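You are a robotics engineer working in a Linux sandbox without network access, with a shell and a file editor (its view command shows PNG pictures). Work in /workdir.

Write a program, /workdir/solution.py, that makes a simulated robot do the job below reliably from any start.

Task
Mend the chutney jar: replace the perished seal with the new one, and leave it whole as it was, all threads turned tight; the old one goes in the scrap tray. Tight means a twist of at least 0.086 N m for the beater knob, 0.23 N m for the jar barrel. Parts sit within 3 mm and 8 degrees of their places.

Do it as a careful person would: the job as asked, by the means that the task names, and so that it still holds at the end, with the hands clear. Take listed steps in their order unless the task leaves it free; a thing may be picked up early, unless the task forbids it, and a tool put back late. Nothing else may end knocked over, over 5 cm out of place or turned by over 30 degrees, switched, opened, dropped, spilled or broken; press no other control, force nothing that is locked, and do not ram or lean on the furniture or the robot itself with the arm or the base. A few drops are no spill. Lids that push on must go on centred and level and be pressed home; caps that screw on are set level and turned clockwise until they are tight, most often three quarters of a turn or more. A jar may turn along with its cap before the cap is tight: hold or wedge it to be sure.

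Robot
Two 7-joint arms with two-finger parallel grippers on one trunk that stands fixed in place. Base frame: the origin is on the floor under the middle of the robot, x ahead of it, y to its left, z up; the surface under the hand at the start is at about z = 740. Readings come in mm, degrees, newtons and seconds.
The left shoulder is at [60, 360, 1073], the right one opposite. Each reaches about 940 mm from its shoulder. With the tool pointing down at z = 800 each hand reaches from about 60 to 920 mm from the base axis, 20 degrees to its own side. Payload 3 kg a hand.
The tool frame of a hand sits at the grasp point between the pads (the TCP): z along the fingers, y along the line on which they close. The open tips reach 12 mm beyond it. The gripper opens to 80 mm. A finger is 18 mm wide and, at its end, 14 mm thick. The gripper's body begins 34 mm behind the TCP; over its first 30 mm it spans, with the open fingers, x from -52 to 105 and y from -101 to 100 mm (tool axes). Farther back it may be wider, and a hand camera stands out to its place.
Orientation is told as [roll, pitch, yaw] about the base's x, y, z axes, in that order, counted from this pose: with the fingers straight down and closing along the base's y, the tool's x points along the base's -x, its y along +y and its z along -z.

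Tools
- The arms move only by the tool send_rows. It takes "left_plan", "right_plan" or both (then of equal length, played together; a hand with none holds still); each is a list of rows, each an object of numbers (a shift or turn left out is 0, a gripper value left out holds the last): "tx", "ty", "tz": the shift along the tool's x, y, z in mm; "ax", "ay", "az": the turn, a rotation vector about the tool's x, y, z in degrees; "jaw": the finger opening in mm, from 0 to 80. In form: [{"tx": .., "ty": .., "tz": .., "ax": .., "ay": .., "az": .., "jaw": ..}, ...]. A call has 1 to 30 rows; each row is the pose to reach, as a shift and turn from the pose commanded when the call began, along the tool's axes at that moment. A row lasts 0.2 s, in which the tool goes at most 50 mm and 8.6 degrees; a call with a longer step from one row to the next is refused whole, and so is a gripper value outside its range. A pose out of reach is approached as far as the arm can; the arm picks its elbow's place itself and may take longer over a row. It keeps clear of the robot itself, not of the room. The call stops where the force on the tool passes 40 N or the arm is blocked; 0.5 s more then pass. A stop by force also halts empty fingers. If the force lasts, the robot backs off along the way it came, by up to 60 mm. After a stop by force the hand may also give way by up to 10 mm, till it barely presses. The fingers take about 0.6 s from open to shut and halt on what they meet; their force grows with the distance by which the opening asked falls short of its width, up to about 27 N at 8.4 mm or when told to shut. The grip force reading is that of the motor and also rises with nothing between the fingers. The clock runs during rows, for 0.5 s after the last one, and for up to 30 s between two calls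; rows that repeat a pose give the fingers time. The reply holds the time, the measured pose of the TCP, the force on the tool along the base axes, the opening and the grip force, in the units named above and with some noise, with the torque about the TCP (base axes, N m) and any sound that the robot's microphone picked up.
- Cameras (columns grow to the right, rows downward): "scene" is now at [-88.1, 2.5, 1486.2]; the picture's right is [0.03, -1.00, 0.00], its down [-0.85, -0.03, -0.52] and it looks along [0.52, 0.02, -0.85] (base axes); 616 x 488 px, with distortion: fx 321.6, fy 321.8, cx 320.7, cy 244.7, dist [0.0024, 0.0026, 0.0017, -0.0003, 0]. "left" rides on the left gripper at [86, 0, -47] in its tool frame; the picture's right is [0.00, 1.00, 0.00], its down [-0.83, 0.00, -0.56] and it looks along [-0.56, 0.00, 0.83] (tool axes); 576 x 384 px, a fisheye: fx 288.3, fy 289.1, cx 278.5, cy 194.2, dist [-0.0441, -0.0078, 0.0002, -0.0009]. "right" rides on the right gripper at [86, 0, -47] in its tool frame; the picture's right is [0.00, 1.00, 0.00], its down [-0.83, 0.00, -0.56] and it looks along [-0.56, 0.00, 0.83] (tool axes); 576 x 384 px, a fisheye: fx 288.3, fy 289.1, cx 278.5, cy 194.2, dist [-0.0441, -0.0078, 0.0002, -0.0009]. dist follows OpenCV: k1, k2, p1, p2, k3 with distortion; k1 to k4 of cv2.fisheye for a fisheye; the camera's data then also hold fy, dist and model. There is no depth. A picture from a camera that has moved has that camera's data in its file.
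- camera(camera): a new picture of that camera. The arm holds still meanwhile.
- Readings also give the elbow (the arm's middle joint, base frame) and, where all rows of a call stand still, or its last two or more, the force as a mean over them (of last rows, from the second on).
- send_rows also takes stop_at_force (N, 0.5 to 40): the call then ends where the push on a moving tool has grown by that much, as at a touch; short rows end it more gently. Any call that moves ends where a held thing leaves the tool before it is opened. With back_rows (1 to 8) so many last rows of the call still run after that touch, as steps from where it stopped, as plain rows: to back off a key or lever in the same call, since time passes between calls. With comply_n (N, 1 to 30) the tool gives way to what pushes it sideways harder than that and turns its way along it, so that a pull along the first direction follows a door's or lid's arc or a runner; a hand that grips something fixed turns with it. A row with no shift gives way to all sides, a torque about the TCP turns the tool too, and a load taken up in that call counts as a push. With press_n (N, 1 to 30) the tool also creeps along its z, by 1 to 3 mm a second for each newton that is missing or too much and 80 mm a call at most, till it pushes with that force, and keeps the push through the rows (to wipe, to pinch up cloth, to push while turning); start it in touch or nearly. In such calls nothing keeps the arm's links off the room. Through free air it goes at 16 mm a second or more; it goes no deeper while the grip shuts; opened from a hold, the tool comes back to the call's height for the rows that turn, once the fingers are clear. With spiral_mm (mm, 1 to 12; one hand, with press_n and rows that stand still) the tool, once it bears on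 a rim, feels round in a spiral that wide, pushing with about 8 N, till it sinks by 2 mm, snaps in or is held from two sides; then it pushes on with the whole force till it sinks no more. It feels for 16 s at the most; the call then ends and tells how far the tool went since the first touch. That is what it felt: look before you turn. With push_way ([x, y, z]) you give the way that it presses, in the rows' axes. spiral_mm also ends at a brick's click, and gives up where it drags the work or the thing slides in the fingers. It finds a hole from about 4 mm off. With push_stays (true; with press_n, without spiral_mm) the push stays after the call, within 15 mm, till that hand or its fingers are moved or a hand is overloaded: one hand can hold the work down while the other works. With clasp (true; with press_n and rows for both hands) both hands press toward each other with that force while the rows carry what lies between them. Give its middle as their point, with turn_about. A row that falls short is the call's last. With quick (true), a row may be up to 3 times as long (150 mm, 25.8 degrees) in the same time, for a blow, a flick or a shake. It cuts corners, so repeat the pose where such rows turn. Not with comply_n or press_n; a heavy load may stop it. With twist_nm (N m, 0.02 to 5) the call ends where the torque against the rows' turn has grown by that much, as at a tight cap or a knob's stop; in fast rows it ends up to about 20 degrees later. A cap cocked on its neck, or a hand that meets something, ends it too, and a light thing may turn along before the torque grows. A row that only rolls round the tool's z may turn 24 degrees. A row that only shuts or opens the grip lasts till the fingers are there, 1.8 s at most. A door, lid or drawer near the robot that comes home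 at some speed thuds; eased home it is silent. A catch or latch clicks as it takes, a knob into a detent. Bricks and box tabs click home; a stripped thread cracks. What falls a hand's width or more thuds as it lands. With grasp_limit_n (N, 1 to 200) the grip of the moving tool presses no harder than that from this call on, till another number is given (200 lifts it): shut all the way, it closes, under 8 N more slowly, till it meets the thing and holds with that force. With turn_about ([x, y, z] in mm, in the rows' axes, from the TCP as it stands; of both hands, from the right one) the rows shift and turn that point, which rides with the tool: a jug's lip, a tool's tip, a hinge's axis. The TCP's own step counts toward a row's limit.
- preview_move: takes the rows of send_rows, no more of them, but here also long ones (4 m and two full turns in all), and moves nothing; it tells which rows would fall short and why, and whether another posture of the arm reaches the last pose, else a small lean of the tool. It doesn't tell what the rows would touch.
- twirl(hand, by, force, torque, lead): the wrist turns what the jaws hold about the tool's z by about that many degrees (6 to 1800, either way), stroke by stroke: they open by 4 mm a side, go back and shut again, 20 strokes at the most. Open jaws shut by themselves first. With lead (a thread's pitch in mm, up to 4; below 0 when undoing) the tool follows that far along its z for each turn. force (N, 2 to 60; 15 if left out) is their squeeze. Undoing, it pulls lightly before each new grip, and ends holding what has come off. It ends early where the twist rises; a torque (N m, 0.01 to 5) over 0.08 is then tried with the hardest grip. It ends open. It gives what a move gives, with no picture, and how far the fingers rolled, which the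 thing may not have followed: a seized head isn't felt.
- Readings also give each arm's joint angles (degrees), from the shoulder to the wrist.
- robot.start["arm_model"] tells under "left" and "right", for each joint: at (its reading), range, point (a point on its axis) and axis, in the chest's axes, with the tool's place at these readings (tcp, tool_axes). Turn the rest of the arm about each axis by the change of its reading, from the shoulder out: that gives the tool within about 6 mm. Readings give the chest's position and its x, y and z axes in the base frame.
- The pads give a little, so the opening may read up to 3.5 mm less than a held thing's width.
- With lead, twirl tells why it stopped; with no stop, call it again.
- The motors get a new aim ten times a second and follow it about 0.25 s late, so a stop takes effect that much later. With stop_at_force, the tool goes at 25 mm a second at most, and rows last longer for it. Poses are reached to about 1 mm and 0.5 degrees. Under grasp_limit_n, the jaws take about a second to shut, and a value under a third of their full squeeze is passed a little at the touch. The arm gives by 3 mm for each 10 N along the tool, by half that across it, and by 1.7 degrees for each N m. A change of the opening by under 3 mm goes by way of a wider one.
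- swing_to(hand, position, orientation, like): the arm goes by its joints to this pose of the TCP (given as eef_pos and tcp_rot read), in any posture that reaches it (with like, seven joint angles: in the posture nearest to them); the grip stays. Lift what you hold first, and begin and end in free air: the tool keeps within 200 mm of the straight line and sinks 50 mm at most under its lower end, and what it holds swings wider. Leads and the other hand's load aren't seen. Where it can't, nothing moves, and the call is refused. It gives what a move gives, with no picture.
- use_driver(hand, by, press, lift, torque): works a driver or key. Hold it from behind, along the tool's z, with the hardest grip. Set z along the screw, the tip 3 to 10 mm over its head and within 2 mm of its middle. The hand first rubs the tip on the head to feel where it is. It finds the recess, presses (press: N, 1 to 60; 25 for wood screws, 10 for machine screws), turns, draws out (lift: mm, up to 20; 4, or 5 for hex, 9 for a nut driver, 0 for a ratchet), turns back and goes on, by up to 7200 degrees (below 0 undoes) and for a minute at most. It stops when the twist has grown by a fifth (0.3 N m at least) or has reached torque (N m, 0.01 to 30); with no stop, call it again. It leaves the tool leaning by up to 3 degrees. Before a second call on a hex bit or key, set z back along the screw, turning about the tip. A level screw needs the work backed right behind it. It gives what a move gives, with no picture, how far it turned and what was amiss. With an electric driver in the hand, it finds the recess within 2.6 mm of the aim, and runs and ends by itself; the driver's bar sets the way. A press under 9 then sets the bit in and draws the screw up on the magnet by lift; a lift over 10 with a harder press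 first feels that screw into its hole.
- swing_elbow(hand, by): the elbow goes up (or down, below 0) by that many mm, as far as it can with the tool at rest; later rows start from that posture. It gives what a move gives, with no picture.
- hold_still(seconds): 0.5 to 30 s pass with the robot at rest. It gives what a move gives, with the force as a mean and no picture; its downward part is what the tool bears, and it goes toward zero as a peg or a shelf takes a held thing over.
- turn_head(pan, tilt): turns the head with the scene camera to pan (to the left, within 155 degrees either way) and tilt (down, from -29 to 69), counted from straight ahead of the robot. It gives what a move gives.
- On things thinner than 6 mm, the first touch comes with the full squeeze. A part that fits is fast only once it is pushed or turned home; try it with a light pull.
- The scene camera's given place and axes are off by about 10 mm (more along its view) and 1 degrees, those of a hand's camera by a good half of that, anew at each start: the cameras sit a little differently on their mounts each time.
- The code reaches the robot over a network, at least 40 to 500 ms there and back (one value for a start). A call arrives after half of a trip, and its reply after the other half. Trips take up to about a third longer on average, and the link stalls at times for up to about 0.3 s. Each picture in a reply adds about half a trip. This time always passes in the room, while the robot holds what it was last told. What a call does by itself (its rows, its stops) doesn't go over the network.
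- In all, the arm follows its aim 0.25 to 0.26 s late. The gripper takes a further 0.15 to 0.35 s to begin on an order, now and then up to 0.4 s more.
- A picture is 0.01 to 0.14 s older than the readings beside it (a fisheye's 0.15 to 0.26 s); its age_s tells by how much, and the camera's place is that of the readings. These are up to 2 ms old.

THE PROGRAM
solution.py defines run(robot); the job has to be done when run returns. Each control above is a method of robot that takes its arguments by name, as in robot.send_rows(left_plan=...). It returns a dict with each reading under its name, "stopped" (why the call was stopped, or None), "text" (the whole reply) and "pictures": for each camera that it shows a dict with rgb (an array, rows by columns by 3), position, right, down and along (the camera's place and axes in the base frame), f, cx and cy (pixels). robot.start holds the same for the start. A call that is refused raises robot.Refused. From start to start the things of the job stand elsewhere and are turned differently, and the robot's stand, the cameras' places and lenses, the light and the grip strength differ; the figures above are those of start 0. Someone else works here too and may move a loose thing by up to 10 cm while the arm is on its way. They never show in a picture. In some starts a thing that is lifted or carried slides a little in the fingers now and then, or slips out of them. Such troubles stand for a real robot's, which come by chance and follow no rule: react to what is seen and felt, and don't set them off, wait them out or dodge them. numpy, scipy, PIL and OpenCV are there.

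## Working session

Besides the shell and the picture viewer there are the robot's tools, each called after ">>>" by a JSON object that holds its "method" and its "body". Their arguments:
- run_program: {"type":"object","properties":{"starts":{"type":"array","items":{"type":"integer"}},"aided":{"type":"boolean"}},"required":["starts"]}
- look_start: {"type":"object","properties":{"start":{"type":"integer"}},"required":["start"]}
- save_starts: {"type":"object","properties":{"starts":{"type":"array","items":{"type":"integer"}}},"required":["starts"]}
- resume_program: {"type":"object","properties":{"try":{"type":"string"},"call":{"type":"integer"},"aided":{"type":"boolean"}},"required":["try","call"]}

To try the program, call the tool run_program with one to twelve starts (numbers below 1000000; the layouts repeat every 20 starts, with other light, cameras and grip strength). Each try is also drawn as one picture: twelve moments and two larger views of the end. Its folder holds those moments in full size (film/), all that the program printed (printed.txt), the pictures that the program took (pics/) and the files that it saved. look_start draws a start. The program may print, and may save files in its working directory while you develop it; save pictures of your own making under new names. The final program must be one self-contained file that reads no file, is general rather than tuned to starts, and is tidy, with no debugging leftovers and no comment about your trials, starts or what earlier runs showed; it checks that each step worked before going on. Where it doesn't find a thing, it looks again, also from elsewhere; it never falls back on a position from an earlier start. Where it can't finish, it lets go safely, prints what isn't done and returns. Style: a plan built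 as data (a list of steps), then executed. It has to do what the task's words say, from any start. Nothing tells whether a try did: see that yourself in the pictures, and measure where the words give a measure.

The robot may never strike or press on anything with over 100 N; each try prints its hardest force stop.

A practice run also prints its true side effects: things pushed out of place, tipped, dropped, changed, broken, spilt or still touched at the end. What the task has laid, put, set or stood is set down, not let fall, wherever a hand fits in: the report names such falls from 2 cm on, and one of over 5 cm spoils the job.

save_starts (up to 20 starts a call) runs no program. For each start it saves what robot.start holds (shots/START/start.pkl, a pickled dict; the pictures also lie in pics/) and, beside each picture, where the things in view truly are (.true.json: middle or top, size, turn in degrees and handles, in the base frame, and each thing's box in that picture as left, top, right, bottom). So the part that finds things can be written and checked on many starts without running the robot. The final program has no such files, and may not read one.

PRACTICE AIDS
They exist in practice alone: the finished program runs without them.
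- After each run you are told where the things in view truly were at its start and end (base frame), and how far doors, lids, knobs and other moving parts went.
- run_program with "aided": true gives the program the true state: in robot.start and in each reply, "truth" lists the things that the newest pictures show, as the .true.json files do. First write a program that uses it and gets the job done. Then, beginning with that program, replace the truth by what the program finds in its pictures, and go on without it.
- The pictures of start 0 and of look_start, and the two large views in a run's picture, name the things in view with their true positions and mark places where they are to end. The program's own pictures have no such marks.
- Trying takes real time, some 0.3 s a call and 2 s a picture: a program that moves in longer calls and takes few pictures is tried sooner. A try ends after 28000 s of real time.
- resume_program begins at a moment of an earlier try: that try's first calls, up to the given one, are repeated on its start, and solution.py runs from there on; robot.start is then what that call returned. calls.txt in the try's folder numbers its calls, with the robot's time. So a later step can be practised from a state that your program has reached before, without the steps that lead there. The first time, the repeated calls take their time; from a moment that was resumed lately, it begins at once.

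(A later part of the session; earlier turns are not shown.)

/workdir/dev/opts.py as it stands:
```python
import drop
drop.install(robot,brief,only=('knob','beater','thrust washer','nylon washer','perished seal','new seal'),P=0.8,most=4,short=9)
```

```bash
cd /workdir; sed -n 330,680p dev/sol.py
```

```text
    """The best fit of a part that lies any way up on one of the floors (middle, radius, height), away from taken places."""
    solid = SOLIDS[part.name]
    step, hits = max(2, solid[0][0] / 7), []
    blur = round(0.55 * step / views[0].pixel(at_height(floors[0][0], TABLE)), 1)
    places = []
    for middle, radius, z in floors:
        grid = at_height(square(middle, radius + solid[0][0], step), z)
        busy = np.mean([abs(view.grain(grid + (0, 0, solid[0][0] / 2), blur)) for view in views], 0)
        places.append(grid[(ndimage.uniform_filter(busy, int(2 * solid[0][0] / step)) > 0.2) & (apart(grid, middle) <= radius)
                           & (apart(grid[..., None, :], taken).min(-1) > 12)])
    places = np.vstack(places)[:30000]
    for tilt in (0, 45, 90, 135, 180) if len(places) else ():
        for toward in range(0, 360, 30) if tilt % 180 else [0]:
            axis = leaning(tilt, toward)
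            centres = places + (0, 0, depth(solid, axis))
            scores = agreement(views, solid, centres, axis, 12, blur)
            hits.append((scores.max(), centres[scores.argmax()], axis))
    hits = sorted(hits, key=lambda hit: -hit[0])[:8 if floors[0][1] > 50 else None]
    hits = [hit for hit in (fit_pose(views, solid, *hit[1:]) for hit in hits) if apart(taken, hit[1]).min() > 12
            and np.median([view.off_tint(*hit[1:], part.tint) for view in views]) < 0.5]
    # Of fits that are about as good, one that lies flat or on its side is likelier than one that leans.
    return max(hits, key=lambda hit: hit[0] - 0.25 * abs(hit[2][2]) * np.hypot(*hit[2][:2]), default=(0, None, None))


MAP_STEP = 4
MAP = square((620, 0), 800, MAP_STEP)[105:-105]


def gap(mask):
    """A map of the distances to a mask."""
    return ndimage.distance_transform_edt(~mask) * MAP_STEP if mask.any() else np.full(mask.shape, 999.0)


def largest(mask):
    patches, count = ndimage.label(mask)
    return patches == 1 + np.bincount(patches.ravel())[1:].argmax() if count else mask


def map_table(view):
    """From the scene camera: masks of the bare table and of all its top."""
    tones = ndimage.gaussian_filter(view.tones(MAP, TABLE), (0, 1, 1))
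    light = tones.mean(0)
    tint = np.linalg.norm(tones - light, axis=0)
    slope = np.sqrt(sum(g ** 2 for g in np.gradient(tones, axis=(1, 2))).mean(0))
    plain = ndimage.binary_opening((slope < 0.035) & (tint < 0.1) & (light > -0.9) & (light < 0.5), iterations=2)
    patches, _ = ndimage.label(plain)
    middle = plain & (abs(MAP[..., 0] - 680) < 120) & (abs(MAP[..., 1]) < 420)
    table = ndimage.binary_closing(np.isin(patches, np.flatnonzero(np.bincount(patches[middle]) > 150)), iterations=2)
    require(table.any(), "the table is not in view")
    outline = cv2.convexHull(np.argwhere(table)[:, ::-1].astype(np.int32))
    return table, cv2.fillConvexPoly(np.zeros(table.shape, np.uint8), outline, 1) > 0


def map_things(view, top):
    """From the scene camera: the rough places of the jar, the tray and the spares board, None where unseen."""
    def blue(z, radius=0, angles=(0,)):
        rings = [view.tones(MAP + radius * heading(angle), z) for angle in angles]
        return np.mean([(b - (r + g) / 2).clip(0, 0.5) / 0.5 for r, g, b in rings], 0)

    def peak(score, least):
        score = ndimage.gaussian_filter(score * top, 1)
        return MAP.reshape(-1, 2)[score.argmax()] if score.max() > least else None

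    around = range(0, 360, 30)
    jar = (blue(890) + 2 * blue(869, 32, around) + blue(778, 35, (140, 160, 180, 200, 220))) / 4 - blue(869, 55, around)
    r, g, b = view.tones(MAP, 754)
    red = (r - g > 0.7) & (g - b < 0.2)
    tan = (r - g > 0.15) & (g - b > 0.2) & (g > -0.9)
    return peak(jar, 0.55), *(peak(ndimage.gaussian_filter(mask * 1.0, 8), 0.45) for mask in (red, tan))


def map_leaflet(view, covered, jar, tray, board):
    """From the scene camera: a mask of the large thing that stands on the table besides those of the job."""
    for place, radius in ((jar, 85), (jar + 0.2 * (jar - view.eye[:2]), 75), (tray, 90), (board, 80)):
        covered = covered & (apart(MAP, place) > radius)
    return largest(ndimage.binary_opening(covered, iterations=5))


def spot_tray(view, guess, span):
    """The middle of the red tray, and how well its size fits."""
    grid = square(guess, span + 90, 2)
    r, g, b = view.tones(grid, TRAY_RIM)
    red = largest(ndimage.binary_closing((r - g > 0.6) & (g - b < 0.3), iterations=2))
    if not red.any():
        return guess, 0
    middle, sides, _ = cv2.minAreaRect(grid[red].astype(np.float32))
    return at_height(middle, guess[2]), 1 - abs(np.sort(sides) - (90, 110)).max() / 50


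def beater_angle(view, place):
    """The direction of the beater's four arms, from 0 to 90."""
    rays = place[:2] + np.arange(11, 19, 0.5)[:, None, None] * heading(np.arange(360))
    light = ndimage.gaussian_filter1d(view.tones(rays, place[2] + 4).mean(0), 2, mode="wrap")
    across = abs(np.roll(light, 1, 1) - np.roll(light, -1, 1)).mean(0)
    return np.log(ndimage.gaussian_filter1d(across, 8, mode="wrap") + 1e-4).reshape(4, 90).sum(0).argmax()


def sight_lid(view, guess, span):
    """The lid as an uncalibrated camera sees it: the distance is searched too."""
    ray = (guess - view.eye) / (guess - view.eye)[2]
    return max((view.search(LID_SHAPE, guess + ray * rise, span) for rise in range(-28, 29, 4)), key=lambda hit: hit[1])


def fit_mount(views, lid):
    """How a hand camera sits, from views of the lid on the jar.  Gives the mount, the lid's place and the misfit."""
    def misfit(x):
        terms = [x[:6] / (5, 5, 12, 0.8, 0.8, 0.8)]
        for view, seen in zip(views, rings):
            error = view.local(at_height(x[6:], LID.seat) + up, x[:6]) - seen
            ray, far = seen / np.linalg.norm(seen), np.linalg.norm(seen) / 130
            terms += [(error - (error @ ray) * ray) / (0.1 * far), [(error @ ray) / (0.5 * far ** 2)]]
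        return np.concatenate(terms)

    up = np.array([0, 0, LID_RING.height])
    places, mount = [sight_lid(view, lid, 35)[0] for view in views], np.zeros(6)
    for _ in range(2):
        rings = [view.local(view.refine([LID_RING], place, 3)[0] + up, mount) for view, place in zip(views, places)]
        fit = least_squares(misfit, np.r_[mount, lid[:2]])
        mount, lid = fit.x[:6], at_height(fit.x[6:], LID.seat)
        places = [lid] * len(views)
        for view in views:
            view.mount = mount
    return mount, lid, fit.cost


# ---------------------------------------------------------------- moving

UPRIGHT = [0, 0, 0, 120, 0, 60, 0]          # joint angles with the elbow up
SIDEWAYS = [-15, 55, 42, 110, 105, 45, 10]  # the left arm's, with the fingers level


def tool_axes(pose):
    return Rotation.from_euler("xyz", pose[3:], degrees=True).as_matrix() * [-1, 1, -1]


def opening(part):
    return min(80, 2 * part.radius + 14) if part is not LID else 44


def lowest_grip(pitch):
    return TABLE + (15.7 if pitch else 13.5)


class Arm:
    """One arm.  Poses are x, y, z, roll, pitch, yaw; rows count from the commanded one, which aim tracks."""

    def __init__(self, robot, hand, home):
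        self.robot, self.hand, self.reply = robot, hand, robot.start
        self.side = 1 if hand == "left" else -1
        self.shoulder = np.array([60.0, 360.0 * self.side])
        self.home = np.array([*home, 1080.0, 0, 0, 0])
        self.mount, self.holds = np.zeros(6), None
        self.lost = None        # a part that has slipped out, and about where
        self.off_centre = 0.0   # of the hold, across the line on which the fingers close
        self.aim = np.r_[self.read("eef_pos"), self.read("tcp_rot")]

    def read(self, name):
        return np.array(self.reply[f"{self.hand}_{name}"], float)

    @property
    def pose(self):
        pose = np.r_[self.read("eef_pos"), self.read("tcp_rot")]
        pose[5] += 360 * round((self.aim[5] - pose[5]) / 360)
        return pose

    @property
    def width(self):
        return float(self.read("gripper_width"))

    @property
    def sideways(self):
        return abs(self.aim[4]) > 20

    @property
    def mid_yaw(self):
        """The yaw at which the last joint is in the middle of its range."""
        return self.aim[5] - self.side * (45 + self.read("joint angles")[6])

    def span(self, xy):
        return apart(xy, self.shoulder)

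    def reaches(self, xy):
        return self.span(xy) <= REACH

    def within_reach(self, xy):
        return self.shoulder + (xy[:2] - self.shoulder) * min(1, REACH / self.span(xy))

    def line(self, goal, count, hold=0, jaw=None, **options):
        """Move straight to a pose in so many rows; tells whether it got there."""
        start = self.aim
        poses = [start + (goal - start) * min(i / count, 1) for i in range(1, count + hold + 1)]
        for first in range(0, len(poses), 30):
            chunk, axes, rows = poses[first:first + 30], tool_axes(self.aim), []
            for pose in chunk:
                turn = Rotation.from_matrix(axes.T @ tool_axes(pose)).as_rotvec(degrees=True)
                row = dict(zip(("tx", "ty", "tz", "ax", "ay", "az"), map(float, [*(pose - self.aim)[:3] @ axes, *turn])))
                rows.append(row if jaw is None else {**row, "jaw": float(jaw)})
            self.reply = self.robot.send_rows(**{f"{self.hand}_plan": rows}, **options)
            self.aim, stopped = chunk[-1], self.reply["stopped"] or ""
            short = bool(stopped) or "out of reach" in self.reply["text"]
            if row := re.search(r"row (\d+)", stopped):
                self.aim = chunk[min(int(row[1]), len(chunk)) - 1]
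            if "row's line" in stopped:
                way = (goal - start) / (np.linalg.norm(goal - start) + 1e-9)
                self.aim = start + way * (way @ (self.pose - start))
            elif short:
                self.aim = self.pose
            if self.holds and self.width < self.holds.width / 2:
                self.lost, self.holds = (self.holds, (start + self.aim) / 2), None
                raise Trouble(f"the {self.lost[0].name} slipped out of the {self.hand} hand")
            if short:
                return False
        return True

    def go(self, xy=None, z=None, yaw=None, pitch=0, step=40, turn=24, **options):
        """Move by so many mm and degrees a row at most; a yaw also points the fingers down, or by pitch off that."""
        goal = self.aim.copy()
        if xy is not None:
            goal[:2] = xy[:2]
        if z is not None:
            goal[2] = z
        if yaw is not None:
            goal[3:] = 0, pitch, yaw
        way, angle = np.linalg.norm((goal - self.aim).reshape(2, 3), axis=1)
        count = int(np.ceil(max(1, way / step, angle / (turn if angle > 30 else min(turn, 8)))))
        if angle > 8 * count:
            options["quick"] = True
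        return self.line(goal, count, **options) or abs(self.pose - goal).max() < 1.5

    def move(self, *where, **options):
        if not self.go(*where, **options):
            raise Trouble(f"the {self.hand} hand did not get through: {self.reply['stopped'] or 'out of reach'}")

    def settle(self, xy, z, pitch=0, **options):
        """Ease into a place, then take out what the readings show to be off."""
        goal = np.r_[xy[:2], z, 0, pitch, self.aim[5]]
        if abs(goal - self.aim).max() > 0.1:
            self.move(xy, z, goal[5], pitch, step=1.5, **options)
        for _ in range(3):
            miss = self.pose - goal
            if abs(miss / (1, 1, 2, 1.5, 1.5, 4)).max() < 0.45:
                break
            self.aim = goal + 0.7 * miss
            self.line(goal, 1, hold=1)

    def touch(self, lowest, force=2.5, step=1):
        """Lower the hand until something bears it; gives the height reached."""
        self.go(z=lowest, step=step, stop_at_force=force)
        return self.pose[2]

    def jaw(self, width):
        if width:
            self.holds = None
        self.line(self.aim, 1, jaw=width)
        return self.width

    def borne(self):
        """The weight that hangs on the hand."""
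        self.line(self.aim, 5)
        return -self.read("mean force")[2]

    def swing(self, pose, like):
        self.reply = self.robot.swing_to(hand=self.hand, position=pose[:3].tolist(), orientation=pose[3:].tolist(), like=like)
        self.aim = pose.copy()
        if self.reply["stopped"]:
            self.aim = self.pose
            raise Trouble(f"the {self.hand} arm did not get through: {self.reply['stopped']}")

    def withdraw(self):
        if abs(self.aim - self.home).max() < 5:
            return
        if self.sideways:
            self.go(self.aim[:3] - 80 * tool_axes(self.aim)[:, 2], self.aim[2] + 10, step=20)
            self.go(z=self.aim[2] + 70)
        elif self.aim[2] < 980:
            self.go(z=980)
        self.swing(self.home, UPRIGHT)

    def look(self):
        return View(self.robot.camera(camera=self.hand)["pictures"][self.hand], self.aim, self.mount)


# ---------------------------------------------------------------- the job

class Job:
    """What is known of the bench, and the steps of the plan.  A step that failed can be run again."""

    def __init__(self, robot):
        self.robot = robot
        self.left, self.right = Arm(robot, "left", (380, 560)), Arm(robot, "right", (420, -330))
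        self.arms = [self.right, self.left]     # the first does the work at the jar
        self.table = self.leaflet = self.jar = self.tray = self.board = self.beater_yaw = None
        self.loose = {}                         # the parts that lie about, with the middles of their undersides
        self.on_jar = {part: part.seat for part in (LID, BARREL, KNOB, BEATER, BRASS, NYLON, OLD)}
        self.astray = None                      # a loose part that may not lie as it should
        self.shunned = []                       # places on the table that a hand did not get to
        self.setbacks = 0                       # in the present step

    # ---- getting about

    def use(self, arm):
        for other in self.arms:
            if other is not arm:
                other.withdraw()
        return arm

    def arm_for(self, place, liked):
        """The first of the liked arms that reaches a place, or else the nearest arm."""
        return next((arm for arm in liked if arm.reaches(place)), min(self.arms, key=lambda arm: arm.span(place)))

    def share_work(self, reach):
        """Hand the work at the jar to the other arm if the jar is farther than that and the other is nearer."""
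        if self.arms[0].span(self.jar) > max(reach, self.arms[1].span(self.jar)):
            self.arms.reverse()

    def level(self, arm):
        """The height at which the hand and its load pass over everything."""
        top = max([TABLE + BARREL.height] + [part.rest + part.height for part in self.on_jar])
        return top + 8 + (arm.holds.grip if arm.holds else FINGER_TIP + 8)

    def travel(self, arm, xy, yaw):
        if apart(arm.aim, xy) > 12 or abs(arm.aim[5] - yaw) > 15:
            if arm.aim[2] < self.level(arm) - 1:
                arm.move(z=self.level(arm), step=25)
            if abs(arm.aim[5]) > 70:    # a wound-up wrist pushes the elbow outward
                arm.move(yaw=0)
            arm.move(xy, min(arm.aim[2], 940), yaw, step=25 if arm.holds else 40)

    def obstacles(self, but):
        """Upright cylinders: middle, radius and top."""
        things = [(self.jar, 64, HOLDER_PLATE), (self.jar, 48, HOLDER_RIM), (self.jar, 34, FOOT_TOP),
                  (self.jar, 20 if BEATER in self.on_jar else 10, 835), (self.tray, 60, TRAY_RIM), (self.board, 55, 762)]
        things += [(self.jar, 35, self.on_jar[BARREL] + BARREL.height)] if BARREL in self.on_jar else []
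        things += [(place, part.radius, place[2] + part.height) for part, place in self.loose.items() if part is not but]
        leaflet = ndimage.binary_erosion(self.leaflet, iterations=7)    # it leans back from its foot
        return things + [(point, 0, 1000) for point in MAP[leaflet & ~ndimage.binary_erosion(leaflet)][::3]]

    def rooms(self, part, place, yaws):
        """For each yaw, by how much the gripper's body and the fingers clear what stands around a place."""
        def room(yaw):
            body = fingers = 15
            for middle, radius, top in obstacles:
                x, y = heading([yaw, yaw + 90]) @ (middle[:2] - place[:2])
                if top > z + 28:
                    body = min(body, np.hypot(max(abs(x + 26.5) - 78.5, 0), max(abs(y) - 101, 0)) - radius)
                elif top > z - FINGER_TIP and apart(middle, place) > radius:
                    fingers = min(fingers, np.hypot(max(abs(x) - 9, 0), max(abs(y) - opening(part) / 2 - 18, 0)) - radius)
            return body, fingers

        z, obstacles = place[2] + part.grip, self.obstacles(part)
        return {yaw: room(yaw) for yaw in yaws}
```

```bash
cd /workdir; sed -n 680,1010p dev/sol.py
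```

```text
        return {yaw: room(yaw) for yaw in yaws}

    def free_yaw(self, arm, part, place, yaws=None):
        """One of the yaws with the most room; after setbacks, another."""
        rooms = self.rooms(part, place, yaws or -arm.side * np.array([0, 30, -25, 60, 90, -60, 120, -90, 150, 180]))
        best = [yaw for yaw in rooms if min(rooms[yaw]) > max(map(min, rooms.values())) - 4]
        return best[self.setbacks // 2 * 3 % len(best)]

    def hover(self, part, place):
        """A low height over a part from which to look, at any yaw."""
        heights = [top + 18 if apart(middle, place) < radius + 60 else top - 30
                   for middle, radius, top in self.obstacles(part) if top < 900 and apart(middle, place) < radius + 150]
        return max(heights + [place[2] + part.height + 55])

    def from_end(self, arm):
        """A map of the distances to the end of the bench on an arm's side."""
        outward = arm.side * MAP[..., 1]
        return outward[self.table].max() - outward

    def free_spot(self, part, arms, roomy=False):
        """A place on the bare table for a part: near the jar, with room for the hand and nothing under the way there."""
        def from_path(place):
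            way = MAP - self.jar
            share = (way @ (place[:2] - self.jar) / (apart(way, (0, 0)) ** 2 + 1)).clip(0, 1)
            return apart(self.jar + share[..., None] * way, place)

        tall = part is BARREL or roomy
        # Each want is a map of distances, the least of them that will do and the one that is wished for.
        wants = [(gap(~self.table), part.radius + 20, part.radius + 45), (gap(self.leaflet), 100, 140),
                 (gap(~ndimage.binary_fill_holes(self.table)), part.radius + 30, 100),
                 (apart(MAP, self.jar), 180 if tall else 120 + part.radius, 320 if part is BARREL else 0)]
        for place in (self.tray, self.board):
            wants += [(apart(MAP, place), 160 if tall else 90 + part.radius, 200 if tall else 0),
                      (from_path(place), 0, 60 + part.radius)]
        wants += [(apart(MAP, place), 70, 0) for place in self.shunned]
        for other, place in self.loose.items():
            if other is part:
                continue
            least = 160 if BARREL in (part, other) else (115 if roomy else 35 + part.radius) + other.radius
            wants += [(apart(MAP, place), least, 200 if BARREL in (part, other) else least + 20),
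                      (from_path(place), 0, 10 + part.radius + other.radius)]
        for arm in arms:
            idle = self.left if arm is self.right else self.right
            wants += [(REACH - arm.span(MAP), 165 if roomy else 10, 85)] * 4
            wants += [(arm.span(MAP), 500 if roomy else 330, 530 if roomy else 400), (apart(MAP, idle.home), 260, 320)]
            beyond = MAP + 160 * unit(MAP - arm.shoulder)   # where the wrist is when the hand leans outward
            wants += [(apart(beyond, middle) - radius, 105, 0) for middle, radius, top in self.obstacles(part) if roomy and top > 810]
            wants += [(idle.span(MAP), 0, REACH + 100)] if part is BARREL else []
            wants.append((self.from_end(arm), 290 if arm is self.right else 100, 340))     # the wall is on the right
        cost = apart(MAP, self.jar) + sum(np.where(room < least, 1e6, 0) + 3 * (wanted - room).clip(0)
                                          for room, least, wanted in wants)
        require(cost.min() < 1e6, f"there is no room for the {part.name}")
        return at_height(MAP.reshape(-1, 2)[cost.argmin()], TABLE)

    # ---- finding things

    def find(self, arm, name, spot, guess, stance):
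        """Look from over a thing until it is seen to stay put; gives its place and the last view.

        spot(view, guess, span) gives a place or None; stance(guess) gives the hand's height and yaw.
        A place beyond this arm's reach is given at once.
        """
        for _ in range(8):
            height, yaw = stance(guess)
            self.travel(arm, arm.within_reach(guess), yaw)
            arm.move(arm.within_reach(guess), height, step=15, hold=2)
            view = arm.look()
            place = spot(view, guess, 8)
            if place is None:
                place = spot(view, guess, 110)
            if place is None:
                place, view = self.look_around(arm, name, spot, guess)
            if np.linalg.norm(place - guess) < 2.5 or arm.span(place) > REACH + 25:
                return place, view
            guess = place
        raise Trouble(f"the {name} does not stay put")

    def look_around(self, arm, name, spot, guess):
        """Search from higher up and from several sides."""
        for shift, yaw in ((0, 0), (0, 90), (0, 160), *((120 * heading(angle), 0) for angle in (90, 180, 270, 0))):
            xy = arm.within_reach(guess[:2] + shift)
            if self.leaflet.any() and apart(MAP[self.leaflet], xy).min() < 50:
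                continue
            arm.move(z=max(self.level(arm), 890))
            if arm.go(xy, yaw=-arm.side * yaw, hold=2, jaw=None if arm.holds else 80):
                view = arm.look()
                place = spot(view, at_height(xy, guess[2]), 130)
                if place is not None:
                    return place, view
        raise Trouble(f"the {name} is nowhere to be seen")

    def find_jar(self, arm, yaw=0):
        """Measure the jar's axis on what is uppermost; gives the view."""
        if LID in self.on_jar:
            shape, base, height = LID_SHAPE, self.on_jar[LID], 935
        elif BARREL in self.on_jar:
            shape, base, height = NEAR_RIM_SHAPE if arm.holds else BARREL_SHAPE, self.on_jar[BARREL], 925
        else:
            shape, base, height = FOOT_SHAPE, FOOT_RING, self.level(arm) + (50 if arm.holds is BARREL else 4)
        place, view = self.find(arm, "jar", lambda view, guess, span: trusted(view.search(shape, guess, span), shape, span),
                                at_height(self.jar, base), lambda _: (height, yaw))
        self.jar = place[:2]
        return view

    def floors(self, around, span):
        """What a part could lie on near a place: middle, radius and height."""
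        ledges = [(self.tray, 60, TRAY_FLOOR), (self.board, 60, SPARE_SEAT), (self.jar, 65, HOLDER_PLATE), (self.jar, 35, FOOT_TOP)]
        return [(around, span, TABLE)] + [ledge for ledge in ledges if apart(ledge[0], around) < span + ledge[1]]

    def taken(self, but):
        return [self.jar] + [place[:2] for part, place in self.loose.items() if part is not but]

    def find_part(self, arm, part):
        """Measure a loose part's place; where it has gone, search all that it could lie on.  Gives the view."""
        def search(view, guess, span):
            def likely(place):
                return apart(taken, place).min() > 10 and view.off_tint(place + shape[0].height * UP, UP, tint) < 0.35

            shape, tint = (SCRAPPED_SHAPE, None) if (part, guess[2]) == (OLD, TRAY_FLOOR) else (part.shape, part.tint)
            return view.search(shape, guess, span, likely)

        def spot(view, guess, span):
            hits = [search(view, guess, span)]
            if span > 20:
                hits += [search(view, at_height(middle, z), radius) for middle, radius, z in self.floors(guess, span) if z != guess[2]]
            return trusted(max(hits, key=lambda hit: hit[1]), part.shape, span)

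        taken = self.taken(part)
        self.loose[part], view = self.find(arm, part.name, spot, self.loose[part],
                                           lambda guess: (self.hover(part, guess), self.free_yaw(arm, part, guess)))
        if (part, self.loose[part][2]) == (NEW, SPARE_SEAT):
            self.board = self.loose[part][:2]
        return view

    def find_tray(self, arm):
        def spot(view, guess, span):
            place, score = spot_tray(view, guess, span)
            if score > 0.7:
                return guess if apart(place, guess) < 5 else place

        self.tray, _ = self.find(arm, "scrap tray", spot, self.tray, lambda _: (875, 0))

    # ---- handling parts

    def grasp(self, arm, part, place, yaw):
        """Close on a part whose underside is at a place; tells whether the fingers are on it."""
        self.travel(arm, place, yaw)
        if abs(arm.width - opening(part)) > 3:
            arm.jaw(opening(part))
        if apart(arm.aim, place) > 3 or abs(arm.aim[5] - yaw) > 1:
            arm.move(place, yaw=yaw)
        if not arm.go(place, place[2] + part.grip + 4, step=5, stop_at_force=5):
            return False
        arm.settle(place, place[2] + part.grip, stop_at_force=5)
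        arm.jaw(0)
        arm.off_centre = (arm.pose[:2] - place[:2]) @ heading(arm.aim[5])
        return abs(arm.width - part.width) < 2

    def grasp_on_jar(self, arm, part, height, yaw=0):
        return self.grasp(arm, part, at_height(self.jar, height), self.beater_yaw if part is BEATER else yaw)

    def raise_off_jar(self, arm, part):
        arm.holds = part
        self.on_jar.pop(part, None)
        arm.move(z=max(arm.aim[2] + 4, part.rim + part.grip + 4), step=4, stop_at_force=8)

    def set_down(self, arm, place):
        """Lower the held part until it is borne, which is early if it has slid in the fingers, and let go."""
        part = arm.holds
        self.travel(arm, place, self.free_yaw(arm, part, place))
        rest = place[2] + part.grip
        if arm.go(place, rest + 11, step=5, stop_at_force=5) and arm.touch(rest - 6) > rest + 2:
            arm.touch(rest - 6)
        require(rest - 5 < arm.pose[2] < place[2] + part.height + FINGER_TIP + 1, f"the {part.name} cannot be set down here")
        self.loose[part] = at_height(arm.pose, place[2])
        arm.jaw(opening(part))
        arm.move(z=place[2] + part.height + 30, step=15)

    def park(self, arm, users=()):
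        self.shunned.append(self.free_spot(arm.holds, {arm, *users}))
        self.set_down(arm, self.shunned[-1])
        self.shunned.pop()

    def fetch(self, part, goal, users):
        """Pick a loose part up, if need be handing it over by way of the table; gives the arm that holds it."""
        users = [arm for arm in users if arm.reaches(goal)] or [min(users, key=lambda arm: arm.span(goal))]
        for _ in range(5):
            arm = self.use(self.arm_for(self.loose[part], users))
            self.astray = part
            view, place = self.find_part(arm, part), self.loose[part]
            if arm is not self.arm_for(place, [arm]):
                continue
            yaw = self.free_yaw(arm, part, place, self.between_arms(arm, view, place) if part is BEATER else None)
            require(self.grasp(arm, part, place, yaw), f"the fingers missed the {part.name}")
            arm.holds, self.astray = part, None
            del self.loose[part]
            arm.move(z=arm.aim[2] + 12, step=4, stop_at_force=8)
            if arm in users:
                return arm
            self.park(arm, users[:1])
        raise Trouble(f"the {part.name} is out of reach")

    @staticmethod
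    def between_arms(arm, view, place):
        """The yaws that put the fingers between the beater's arms."""
        yaw = (arm.side * (beater_angle(view, place) + 45) + 60) % 90 - 60
        return [arm.side * yaw, arm.side * (yaw - 90)]

    def offer(self, arm, part):
        """Feel a held part into its place on the jar, trying around the axis where it lands on the rim."""
        above, inside = part.rim + part.grip + 2.5, part.rim + part.grip - 2.4
        centre = self.jar + arm.off_centre * heading(arm.aim[5])
        self.travel(arm, centre, arm.aim[5])
        arm.move(centre, above + 10, step=6, stop_at_force=4)
        for shift in [0, *nudges(0.9, 1.8)]:
            arm.settle(centre + shift, above, stop_at_force=3)
            if arm.touch(inside - 2, step=0.7) < inside:
                return
            arm.move(z=above, step=2)
        raise Trouble(f"the {part.name} does not go into its place")

    def bring(self, part):
        """Set a loose part on the jar and keep hold of it; gives the arm."""
        arm = self.fetch(part, self.jar, self.arms if part is NEW else self.arms[:1])
        self.astray = part
        self.find_jar(arm, self.beater_yaw if part is BEATER else 0)
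        self.offer(arm, part)
        rest, centre = part.rest + part.grip, arm.pose[:2]
        for shift in nudges(0.6, 1.1):
            if arm.pose[2] < rest + 7 or arm.touch(rest + 3, force=6, step=3) < rest + 7:
                break
            arm.go(centre + shift)
        if arm.touch(rest - 5) > rest + 1.5:
            arm.touch(rest - 5, force=6)
        require(abs(arm.pose[2] - rest) < 2.2, f"the {part.name} stops {arm.pose[2] - rest:.0f} mm off its place")
        arm.holds, self.astray, self.on_jar[part] = None, None, part.rest
        return arm

    def take_hold(self, part):
        """Get hold of a part on the jar, bringing it there if need be; gives the arm."""
        if part not in self.on_jar:
            return self.bring(part)
        arm = self.use(self.arms[0])
        view = self.find_jar(arm)
        if part is BEATER:
            self.beater_yaw = self.between_arms(arm, view, at_height(self.jar, part.seat))[0]
        require(self.grasp_on_jar(arm, part, self.on_jar[part]), f"the fingers missed the {part.name}")
        return arm

    def release(self, arm, part):
        arm.jaw(opening(part))
        arm.move(z=self.level(arm), step=15)

    def regrip(self, arm, part, yaw):
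        arm.jaw(opening(part))
        arm.move(self.jar, self.on_jar[part] + part.grip, yaw)
        arm.settle(self.jar, arm.aim[2])
        require(abs(arm.jaw(0) - part.width) < 2.5, f"the fingers missed the {part.name}")

    @staticmethod
    def comes_free(arm, part):
        """Lift a threaded part little by little and weigh it; it is lowered again if the thread has it."""
        start = arm.aim[2]
        for lift in (4, 7):
            arm.move(z=start + lift, step=2)
            if arm.borne() > part.thread.weight:
                arm.move(z=start, step=2)
                return False
        return True

    @staticmethod
    def tighten(arm, thread):
        """Turn on in small steps until the twist stands; gives the highest mean of three steps."""
        twists, best = [0, 0], 0
        while len(twists) < 16 and best < thread.tight and abs(arm.aim[5] - arm.mid_yaw) < 150:
            arm.go(yaw=arm.aim[5] - thread.creep)
            twists.append(arm.read("wrist_torque")[2])
            best = max(best, np.mean(twists[-3:]))
            if len(twists) > 7 and best < thread.snug / 2 or twists[-1] > 1.5 * thread.tight:
                return max(best, twists[-1])
        return best

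    def top_of(self, arm, part):
        """Feel how high the top of a part on the jar is."""
        top = part.seat + part.height + FINGER_TIP
        arm.move(self.jar + (part is BARREL) * 33 * heading(arm.aim[5] + 90), top + 12, jaw=0, step=8, hold=2)
        felt = arm.touch(top - 4) - FINGER_TIP
        arm.move(z=self.level(arm), step=15)
        return felt

    # ---- the steps

    def survey(self):
        """Map the bench with the scene camera."""
        self.clear_off()
        for pan in (None, 0, 20, -20):
            if pan is not None:
                self.robot.turn_head(pan=pan, tilt=48)
            view = View(self.robot.camera(camera="scene")["pictures"]["scene"], (640, 0))
            self.table, top = map_table(view)
            jar, tray, board = map_things(view, top)
            if all(place is not None for place in (jar, tray, board)):
                break
        else:
            raise Trouble("the jar, the tray and the spares board are not all in view")
        self.jar, self.tray, self.board = jar, at_height(tray, TRAY_FLOOR), board
        self.leaflet = map_leaflet(view, top & ~self.table, jar, tray, board)
        self.share_work(REACH - 25)

    def calibrate(self):
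        """Learn from the lid how each hand's camera sits, and by how much the map is off."""
        if self.setbacks:
            self.survey()
        lid = at_height(self.jar, LID.seat)
        for arm in self.arms[::-1]:
            arm.mount = np.zeros(6)
            for yaw in (0, 60, -40):
                self.use(arm).move(arm.within_reach(lid), 1000, -arm.side * yaw, jaw=80, hold=3)
                seen, score = sight_lid(arm.look(), lid, 60 if yaw == 0 else 120)
                if score > 0.5:
                    break
            require(score > 0.5, "the jar is nowhere to be seen")
            lid, views = at_height(seen, LID.seat), []
            for z, yaw in ((1000, 0), (925, 50), (925, -40), (925, -130)):
                arm.move(arm.within_reach(lid), z, arm.side * yaw, step=20, hold=3)
                views.append(arm.look())
            arm.mount, lid, misfit = fit_mount(views, lid)
            require(misfit < 60, f"the {arm.hand} camera's views of the lid disagree")
        require(apart(lid, self.jar) < 45 or self.setbacks, "the jar is not where the map has it")
        shift = lid[:2] - self.jar
        self.jar, self.board, self.tray[:2] = lid[:2], self.board + shift, self.tray[:2] + shift
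```

```bash
cd /workdir; sed -n 1010,1340p dev/sol.py; cat dev/drop.py; cat dev/launch.py
```

```text
        self.jar, self.board, self.tray[:2] = lid[:2], self.board + shift, self.tray[:2] + shift
        self.table, self.leaflet = (ndimage.shift(mask, shift / MAP_STEP, order=0) for mask in (self.table, self.leaflet))
        self.loose[NEW] = at_height(self.board, SPARE_SEAT)

    def pull_off(self, part):
        """Pull the lid off while the other hand holds the barrel from the side."""
        if part in self.loose:
            return
        arm, helper = self.arms
        self.find_jar(self.use(arm))
        toward = -helper.side * min(abs(bearing(self.jar - helper.shoulder)) + 32, 70 if helper is self.left else 85)
        hold = np.r_[self.jar, 811, 0, 82, toward + 180]
        back = np.r_[-tool_axes(hold)[:, 2], 0, 0, 0]
        arm.move(self.jar, 935, toward + 180 * helper.side, jaw=opening(part))
        helper.jaw(80)
        helper.swing(hold + 100 * back + (0, 0, 70, 0, 0, 0), SIDEWAYS)
        for distance, step in ((80, 30), (10, 5)):
            helper.move(hold + distance * back, (hold + distance * back)[2], step=step, stop_at_force=8)
        require(abs(helper.jaw(0) - BARREL.width) < 4, "the fingers missed the barrel")
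        require(self.grasp_on_jar(arm, part, part.seat, arm.aim[5]), "the fingers missed the lid")
        arm.move(z=arm.aim[2] + 12, step=2)
        require(abs(arm.width - part.width) < 2 and arm.borne() < 2, "the lid did not come off")
        self.raise_off_jar(arm, part)
        helper.jaw(80)
        helper.withdraw()
        self.park(arm)

    def unscrew(self, part):
        """Undo a thread until only the part's own weight hangs on the hand, and park the part."""
        if part in self.loose:
            return
        arm, thread = self.use(self.arms[0]), part.thread
        self.find_jar(arm)
        first = arm.mid_yaw - STROKE / 2
        require(self.grasp_on_jar(arm, part, self.on_jar[part], first), f"the fingers missed the {part.name}")
        for _ in range(2 * thread.strokes):
            height = min(self.on_jar[part] + thread.lead * STROKE / 360, part.rest + 1)
            arm.move(yaw=first + 8)
            arm.move(z=height + part.grip, yaw=first + STROKE)
            self.on_jar[part] = height
            if height > part.rest + 0.5 and self.comes_free(arm, part):
                self.raise_off_jar(arm, part)
                return self.park(arm)
            self.regrip(arm, part, first)
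        raise Trouble(f"the {part.name} does not come off its thread")

    def lift_off(self, part):
        """Draw a part off the spindle and park it."""
        if part not in self.loose:
            arm = self.take_hold(part)
            self.raise_off_jar(arm, part)
            self.park(arm)

    def scrap(self, part):
        """Lay the perished seal in the scrap tray and see that it lies there."""
        if part in self.on_jar:
            arm = self.take_hold(part)
            self.raise_off_jar(arm, part)
            if not arm.reaches(self.tray):
                self.park(arm, self.arms)
        if part in self.loose:
            arm = self.fetch(part, self.tray, self.arms)
        self.find_tray(arm)
        self.set_down(arm, self.tray)
        self.find_part(arm, part)
        require(self.loose[part][2] == TRAY_FLOOR, f"the {part.name} is not in the tray")

    def slide_on(self, part):
        """Put a part on the spindle; it is felt to lie at its height."""
        if part not in self.on_jar:
            self.release(self.bring(part), part)

    def screw_on(self, part):
        """Run a part down its thread, tighten it and feel that its top is at its height."""
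        arm, thread = self.take_hold(part), part.thread
        first, advance = arm.mid_yaw + STROKE / 2, thread.lead * STROKE / 360
        for _ in range(2 * thread.strokes):
            self.regrip(arm, part, first)
            gentle = self.on_jar[part] - 2 * advance < part.seat
            arm.go(z=arm.aim[2] - advance - 0.3, yaw=first - STROKE, turn=12 if gentle else 24, twist_nm=thread.snug)
            self.on_jar[part] = max(part.seat, self.on_jar[part] - advance * (first - arm.aim[5]) / STROKE)
            if arm.reply["stopped"] and self.tighten(arm, thread) > thread.enough:
                self.release(arm, part)
                self.on_jar[part] = self.top_of(arm, part) - part.height
                if abs(self.on_jar[part] - part.seat) < 2:
                    self.on_jar[part] = part.seat
                    return
                break
        else:
            self.release(arm, part)
        self.unscrew(part)
        raise Trouble(f"the {part.name} did not get tight on its seat")

    def press_on(self, part):
        """Press the lid home and see that it sits level at its height."""
        arm = self.take_hold(part)
        arm.touch(part.seat + part.grip - 9, force=18)
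        self.release(arm, part)
        arm.move(self.jar, 935, hold=3)
        place, score = arm.look().refine(LID_SHAPE, at_height(self.jar, part.seat), 3)
        require(score > 0.6 and abs(place[2] - part.seat) < 1.2 and apart(place, self.jar) < 2.5, "the lid is not home")

    def clear_off(self):
        for arm in self.arms:
            arm.withdraw()

    # ---- troubles

    def recover(self):
        """Empty the hands, and park what they held, lost or could not pick up."""
        urgent = self.setbacks > 1
        for arm in self.arms:
            part = arm.holds
            if arm.lost:
                (self.astray, place), arm.lost, urgent = arm.lost, None, True
                self.loose[self.astray] = at_height(place, TABLE)
            if part and part.thread and apart(arm.aim, self.jar) < 10 and not self.comes_free(arm, part):
                self.leave_on_thread(arm, part)
            elif part:
                arm.move(z=max(arm.aim[2], self.level(arm)), step=8)
            else:
                arm.jaw(80 if arm.sideways or arm.width > 60 else max(arm.width, 44))
        for arm in self.arms:
            if arm.sideways:
                arm.withdraw()
        for arm in self.arms:
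            if arm.holds:
                self.park(arm)
        if self.astray in self.loose and urgent:
            self.retrieve(self.astray)
        if self.jar is not None:
            self.share_work(REACH + 10)

    def retrieve(self, part):
        """Pick up and park a part that has gone astray; it may have fallen into its place on the jar."""
        arm = self.use(self.arms[0])
        for height in [SPINDLE_STEP] * (part.seat < SPINDLE_STEP and not part.thread) + [part.rest]:
            if self.grasp_on_jar(arm, part, height):
                self.astray = None
                del self.loose[part]
                if part.thread and not self.comes_free(arm, part):
                    return self.leave_on_thread(arm, part)
                self.raise_off_jar(arm, part)
                return self.park(arm)
            self.release(arm, part)
        self.set_upright(part)
        self.park(self.fetch(part, self.jar, self.arms[:1]))

    def stations(self, first):
        """Places over which a hand sees all of the table that is in reach, the nearest to a given one first."""
        places = MAP[(gap(self.table) < 60) & (gap(self.leaflet) > 50) & (self.left.reaches(MAP) | self.right.reaches(MAP))
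                     & (self.from_end(self.right) > 220) & (self.from_end(self.left) > 60)]
        while len(places):
            station = places[apart(places, first).argmin()]
            yield station
            places = places[apart(places, station) > 140]

    def inspect(self, arm, part, xy, span):
        """Look at a place from three sides; gives the best fit of a part there, and the views."""
        stand, views = at_height(arm.within_reach(next(self.stations(xy))), TABLE), []
        if apart(arm.aim, stand) > 2:
            arm.move(z=max(arm.aim[2], self.level(arm)), jaw=80)
            arm.move(yaw=0)
            arm.go(stand, min(arm.aim[2], 940))
        for yaw in (-50, 40, 130):
            if arm.go(z=max(self.hover(part, stand), 890 if span > 50 else 0), yaw=-arm.side * yaw, hold=3, jaw=80):
                views.append(arm.look())
        return *(sight_fallen(views, part, self.floors(xy, span), self.taken(part)) if views else (0, None, None)), views

    def find_fallen(self, part, arm):
        """Search ever farther from where a part was; gives an arm that reaches it, its middle, its axis and a view."""
        for centre in self.stations(self.loose[part]):
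            for span, least in ((130, 0.18), (12, 0.26)):
                arm = self.use(self.arm_for(centre, [arm]))
                score, centre, axis, views = self.inspect(arm, part, centre, span)
                if score < least:
                    break
            else:
                return arm, centre, upper_end(views, part, centre, axis), views[-1]
        raise Trouble(f"the {part.name} is nowhere to be seen")

    def turning_place(self, part):
        """An arm, rather the idle one, and a spot with room for it to lean the hand."""
        try:
            return self.arms[1], self.free_spot(part, self.arms[1:], roomy=True)
        except Trouble:
            return self.arms[0], self.free_spot(part, self.arms[:1], roomy=True)

    def set_upright(self, part):
        """Find a part that has gone astray.  If it leans or has fallen over, take it where there is room and turn it."""
        arm = self.arms[0]
        for count in range(8):
            arm, centre, axis, view = self.find_fallen(part, arm)
            tilt, underside = np.degrees(np.arccos(axis[2])), centre[2] - depth(SOLIDS[part.name], axis)
            floor = min((z for *_, z in self.floors(centre, 0)), key=lambda z: abs(z - underside))
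            self.loose[part] = at_height(centre, floor)
            flat = tilt < 15 and underside < floor + 2.5
            if flat and (count or self.setbacks < 2):
                return
            require(arm.span(centre) < REACH + 25, f"the {part.name} is out of reach")
            if part is BEATER and abs(axis[2]) > 0.7:
                across, period = beater_angle(view, centre - (0, 0, 4)) + 45, 90
            elif abs(axis[2]) > 0.95:
                across, period = None, 15
            else:
                across, period = bearing(axis), 90 if abs(axis[2]) < 0.3 and part.radius < 20 else 180

            turner, room = (arm, self.free_spot(part, [arm])) if flat else self.turning_place(part)
            outward = bearing(room[:2] - turner.shoulder)
            across = outward if across is None else across
            yaw = nearest(across, outward, period if tilt > 150 else 180)
            if not flat and arm is turner and apart(centre, room) < 30 and abs(yaw - outward) < 25:
                first, last = np.array(PITCHES[::-1 if axis[:2] @ heading(yaw) > 0 else 1]) * min(tilt / np.ptp(PITCHES), 1)
                self.pinch(arm, part, centre, axis, [(yaw, 0)], first)
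                self.lay(arm, part, centre, axis, room, yaw, last)
            else:
                yaws = dict.fromkeys(nearest(across, -arm.side * yaw, period) for yaw in sorted(range(-60, 151, 15), key=abs))
                rooms = self.rooms(part, centre - (0, 0, part.grip - 5), yaws)
                yaws = sorted((yaw for yaw in rooms if rooms[yaw][0] > -5), key=lambda yaw: -min(rooms[yaw]))
                spot = room if arm is turner or arm.reaches(room) else self.free_spot(part, self.arms)
                self.pinch(arm, part, centre, axis, [(yaw, 0) for yaw in yaws[:1]] + list(product(yaws, (4, -4))), 0)
                self.lay(arm, part, centre, axis, spot, nearest(arm.aim[5] + outward - across, -30 * arm.side, 180), 0)
                arm = turner
        raise Trouble(f"the {part.name} cannot be set upright")

    def pinch(self, arm, part, centre, axis, tries, pitch):
        """Close on the widest piece of a fallen part, trying yaws and shifts aside until the fingers get down around it."""
        solid = SOLIDS[part.name]
        for yaw, aside in tries:
            back = leaning(pitch, yaw)
            near_end = axis * np.sign(axis @ back) * (abs(axis @ back) > 0.3) * max(solid[0][2] - 10, 0)
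            hold = centre + near_end + back * (9 if pitch else 5.5) + aside * leaning(90, yaw)
            hold[2] = max(hold[2], lowest_grip(pitch))
            if apart(arm.aim, hold) > 12:
                self.travel(arm, hold, yaw)
            arm.move(hold, self.level(arm) if pitch else self.hover(part, at_height(centre, TABLE)), yaw, pitch,
                     turn=8 if pitch else 24, jaw=min(80, 2 * part.radius + (14 if pitch else 6)))
            if arm.go(z=hold[2] + 9, step=5, stop_at_force=4):
                arm.settle(hold, hold[2] + 9, pitch)
                if not arm.go(z=hold[2], step=1.5, stop_at_force=3):
                    arm.move(z=arm.aim[2] + 1.5)
                if arm.pose[2] < hold[2] + 8 and 3 < arm.jaw(0) < 2 * part.radius + 0.5:
                    return
                arm.jaw(min(80, 2 * part.radius + 6))
            arm.move(z=self.hover(part, at_height(centre, TABLE)), step=15)
        raise Trouble(f"the fingers do not get around the {part.name}")

    def lay(self, arm, part, centre, axis, spot, yaw, pitch):
        """Carry a pinched part to a spot, turn the hand to a yaw and a pitch, and lay the part down."""
        turn, hold = pitch - arm.aim[4], arm.aim[:3] - centre
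        tipped = Rotation.from_rotvec(turn * leaning(90, arm.aim[5] + 90), degrees=True)
        rest = max(TABLE + depth(SOLIDS[part.name], tipped.apply(axis)) + tipped.apply(hold)[2], lowest_grip(pitch))
        sweep = np.linalg.norm(hold) + np.hypot(part.radius, part.height / 2)
        if arm.go(z=(TABLE + 15 if pitch else self.level(arm) - FINGER_TIP - 8) + sweep, step=5, stop_at_force=8):
            arm.go(spot, yaw=yaw, pitch=pitch, step=20, turn=8)
        if arm.width > 2 and arm.go(z=rest + 8, step=5, stop_at_force=5):
            arm.touch(max(rest - 4, lowest_grip(pitch)))
        self.loose[part] = at_height(arm.pose, TABLE)
        arm.jaw(min(80, 2 * part.radius + 20))
        arm.move(z=self.level(arm) + 10, step=15)
        arm.move(yaw=arm.aim[5], turn=8)

    def leave_on_thread(self, arm, part):
        """Start a part that has caught on its thread by a quarter turn, so that it can go on either way."""
        arm.touch(part.rest + part.grip - 4)
        self.on_jar[part] = part.rest
        self.regrip(arm, part, arm.mid_yaw)
        arm.move(yaw=arm.aim[5] - 90)
        self.release(arm, part)

    def give_up(self):
        """Set down whatever is still held, and take the hands away."""
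        for arm in self.arms:
            if arm.holds:
                arm.touch(TABLE + arm.holds.grip - 6, step=3)
            arm.jaw(80)
        self.clear_off()


PLAN = [
    (Job.survey,),
    (Job.calibrate,),
    (Job.pull_off, LID),
    (Job.unscrew, BARREL),
    (Job.unscrew, KNOB),
    (Job.lift_off, BEATER),
    (Job.lift_off, BRASS),
    (Job.lift_off, NYLON),
    (Job.scrap, OLD),
    (Job.slide_on, NEW),
    (Job.slide_on, NYLON),
    (Job.slide_on, BRASS),
    (Job.slide_on, BEATER),
    (Job.screw_on, KNOB),
    (Job.screw_on, BARREL),
    (Job.press_on, LID),
    (Job.clear_off,),
]
ATTEMPTS = 7


def describe(step):
    return " ".join([step[0].__name__.replace("_", " "), *(f"the {part.name}" for part in step[1:])])


def perform(job, action, *arguments):
    """Run a step, after a setback anew and with empty hands; tells whether it worked."""
    for job.setbacks in range(ATTEMPTS):
        try:
            if job.setbacks and action is not Job.give_up:
                job.recover()
            action(job, *arguments)
            return True
        except (Trouble, job.robot.Refused) as trouble:
            print(f"  {trouble}")
    return False


def run(robot):
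    job = Job(robot)
    for index, step in enumerate(PLAN):
        print(describe(step))
        if not perform(job, *step):
            perform(job, Job.give_up)
            print("Not done:", ", ".join(map(describe, PLAN[index:])))
            return
    print("The jar is mended.")
# harness only: lets a carried part fall from a leaning hand, somewhere near its way
import sol, time, numpy as np
T0=time.time()
TN={'lid':'chutney jar lid','barrel':'jar barrel','knob':'beater knob','beater':'wire beater'}
def watch(robot,brief):
    J=sol.Job; insp=J.inspect; su=J.set_upright; st=dict(seq=[])
    def truth(part):
        t=robot.truth[TN.get(part.name,part.name)]; return np.array(t['centre']),t['tilt']
    def inspect(job,arm,part,xy,span):
        if time.time()-T0>1500: raise SystemError('time')
        robot.tag=('far_' if span>50 else 'near_')+part.name.split()[0]
        r=insp(job,arm,part,xy,span)
        try: c,t=truth(part)
        except KeyError: c,t=None,'?'
        robot.say('   INSPECT',part.name,span,'score %.2f'%r[0],*([r[1].round(),'tilt %.0f'%np.degrees(np.arccos(r[2][2])),'to %.0f'%sol.bearing(r[2])] if r[1] is not None else []),'true',c,t)
        st['seq'].append('.' if span>50 else str(t))
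        return r
    def set_upright(job,part):
        st['seq']=[]
        try: return su(job,part)
        except sol.Trouble as e:
            if 'nowhere' in str(e): raise SystemError(str(e))
            raise
        finally: brief.append(' ['+''.join(st['seq'])[-24:]+']')
    J.inspect=inspect; J.set_upright=set_upright
def install(robot,brief,only=None,seed=0,P=0.3,most=3,short=False,pitch=(10,42)):
    rng=np.random.default_rng(int(abs(robot.start['right_eef_pos'][0])*10+abs(robot.start['left_ft_force'][0])*1e5)+seed)
    J=sol.Job; st=dict(done=[]); watch(robot,brief); set_down=J.set_down; offer=J.offer
    def maybe(job,arm,a,b):
        part=arm.holds
        if job.setbacks or part in st['done'] or len(st['done'])>=most or only and part.name not in only or rng.random()>P: return
        st['done'].append(part)
        edge=sol.MAP[~sol.ndimage.binary_fill_holes(sol.gap(job.table)<40)|job.leaflet]
        near=[(job.jar,50,95),(job.jar,50,95),(job.tray,30,75),(job.jar,100,200)]+[(job.loose[sol.LID],25,55)]*(sol.LID in job.loose)
        for _ in range(80):
            m,r0,r1=near[rng.integers(len(near))]; xy=m[:2]+rng.uniform(r0,r1)*sol.heading(rng.uniform(0,360))
            if 380<arm.span(xy)<700 and sol.apart(edge,xy).min()>170 and sol.apart(job.loose.get(sol.BARREL,(0,0)),xy)>(0 if part is sol.BARREL else 110): break
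        else: return
        yaw=sol.bearing(xy-arm.shoulder)+rng.uniform(-15,15)
        job.travel(arm,xy,yaw); z=arm.aim[2]
        arm.go(z=z+8); arm.go(yaw=yaw,pitch=rng.uniform(*pitch),turn=8)
        arm.holds=None; arm.jaw(min(80,arm.width+12)); arm.go(yaw=yaw,turn=8); arm.go(z=z,jaw=0)
        robot.tag='slip'; arm.look(); t=robot.truth.get(TN.get(part.name,part.name))
        robot.say('   TOPPLED',part.name,'from',xy.round(),'jar',job.jar.round(),'->',t['centre'],t['tilt'])
        if t['centre'][2]<700: brief.append(' floor'); raise SystemError('floor')
        arm.lost=(part,arm.aim.copy()); raise sol.Trouble('DROP '+part.name[:3])
    def sd(job,arm,place): maybe(job,arm,arm.aim,place); return set_down(job,arm,place)
    def of(job,arm,part): maybe(job,arm,job.jar+(arm.shoulder-job.jar)*0.25,job.jar); return offer(job,arm,part)
    J.set_down=sd; J.offer=of
    if short: sol.PLAN[short:]=[]
import sys,time,traceback,os,functools
sys.path.insert(0,'/workdir/dev')
import numpy as np
import sol
from log import Log
np.set_printoptions(precision=2,suppress=True)
EXTRA=os.path.exists('/workdir/dev/EXTRA')
def hook(robot):
    sol.print=lambda *a:(robot.say('>>>',*a),robot.tr(),brief.append(' '.join(map(str,a))))
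    J=sol.Job; init=J.__init__
    def __init__(s,r): init(s,r); robot.job=s
    J.__init__=__init__
    def wrap(cls,name,after):
        f=getattr(cls,name)
        @functools.wraps(f)
        def g(s,*a,**k):
            if name=='find': robot.tag=a[1].split()[-1] if 'washer' not in a[1] and 'seal' not in a[1] else a[1].split()[0]; robot.tag+='_held' if a[0].holds else ''
            r=f(s,*a,**k); after(s,a,r); return r
        setattr(cls,name,g)
    def found(s,a,r):
        robot.say('   FOUND',a[1],r[0]); arm=a[0]
        if EXTRA and not arm.holds and a[1]!='scrap tray' and (a[1]!='jar' or len(s.on_jar) in (7,6,5,1)):
            y,z=arm.aim[5],arm.aim[2]; m=arm.mid_yaw
            for yy in (m+90,m-90):
                arm.go(z=max(z,840),yaw=yy); arm.go(z=z,hold=3); robot.tag='opp_'+a[1].split()[0]+str(len(s.on_jar)); arm.look()
            arm.go(z=max(z,840),yaw=y); arm.go(z=z)
    wrap(J,'find',found)
    tg=J.tighten
    def tighten(arm,thread):
        r=tg(arm,thread); robot.say('   TWIST',r); brief.append(f'  tw{r:.2f}'); return r
    J.tighten=staticmethod(tighten)
    wrap(J,'top_of',lambda s,a,r:robot.say('   TOP',a[1].name,r-a[1].seat-a[1].height))
    wrap(J,'offer',lambda s,a,r:robot.say('   OFFERED',a[1].name,a[0].aim[:2]-s.jar))
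    wrap(J,'free_spot',lambda s,a,r:robot.say('   SPOT',a[0].name,r))
    wrap(J,'calibrate',lambda s,a,r:robot.say('   CAL',[(x.hand,x.mount) for x in s.arms],s.jar,s.tray,s.board))
    se=sol.View.search
    def search(v,shape,guess,span,*a):
        r=se(v,shape,guess,span,*a)
        if v.mount.any(): robot.say('   search',span,r[0],round(float(r[1]),2))
        return r
    sol.View.search=search
    fm=sol.fit_mount
    def fit_mount(*a): r=fm(*a); robot.say('   fit',*r); return r
    sol.fit_mount=fit_mount
brief=[]
def run(robot,main=None):
    t0=time.time(); robot=Log(robot); hook(robot)
    if os.path.exists('/workdir/dev/opts.py'): exec(open('/workdir/dev/opts.py').read(),dict(globals(),robot=robot))
    try: (main or sol.run)(robot)
    except SystemError as e: brief.append('ABORT '+str(e))
    except Exception: print(traceback.format_exc()[-260:]); robot.say(traceback.format_exc())
    out=[]
    for i,b in enumerate(brief):
        if b.startswith(' ') or i==len(brief)-1: out.append(b.strip()[:90])
    print('|'.join(out)[-600:],'; real min',round((time.time()-t0)/60))
```

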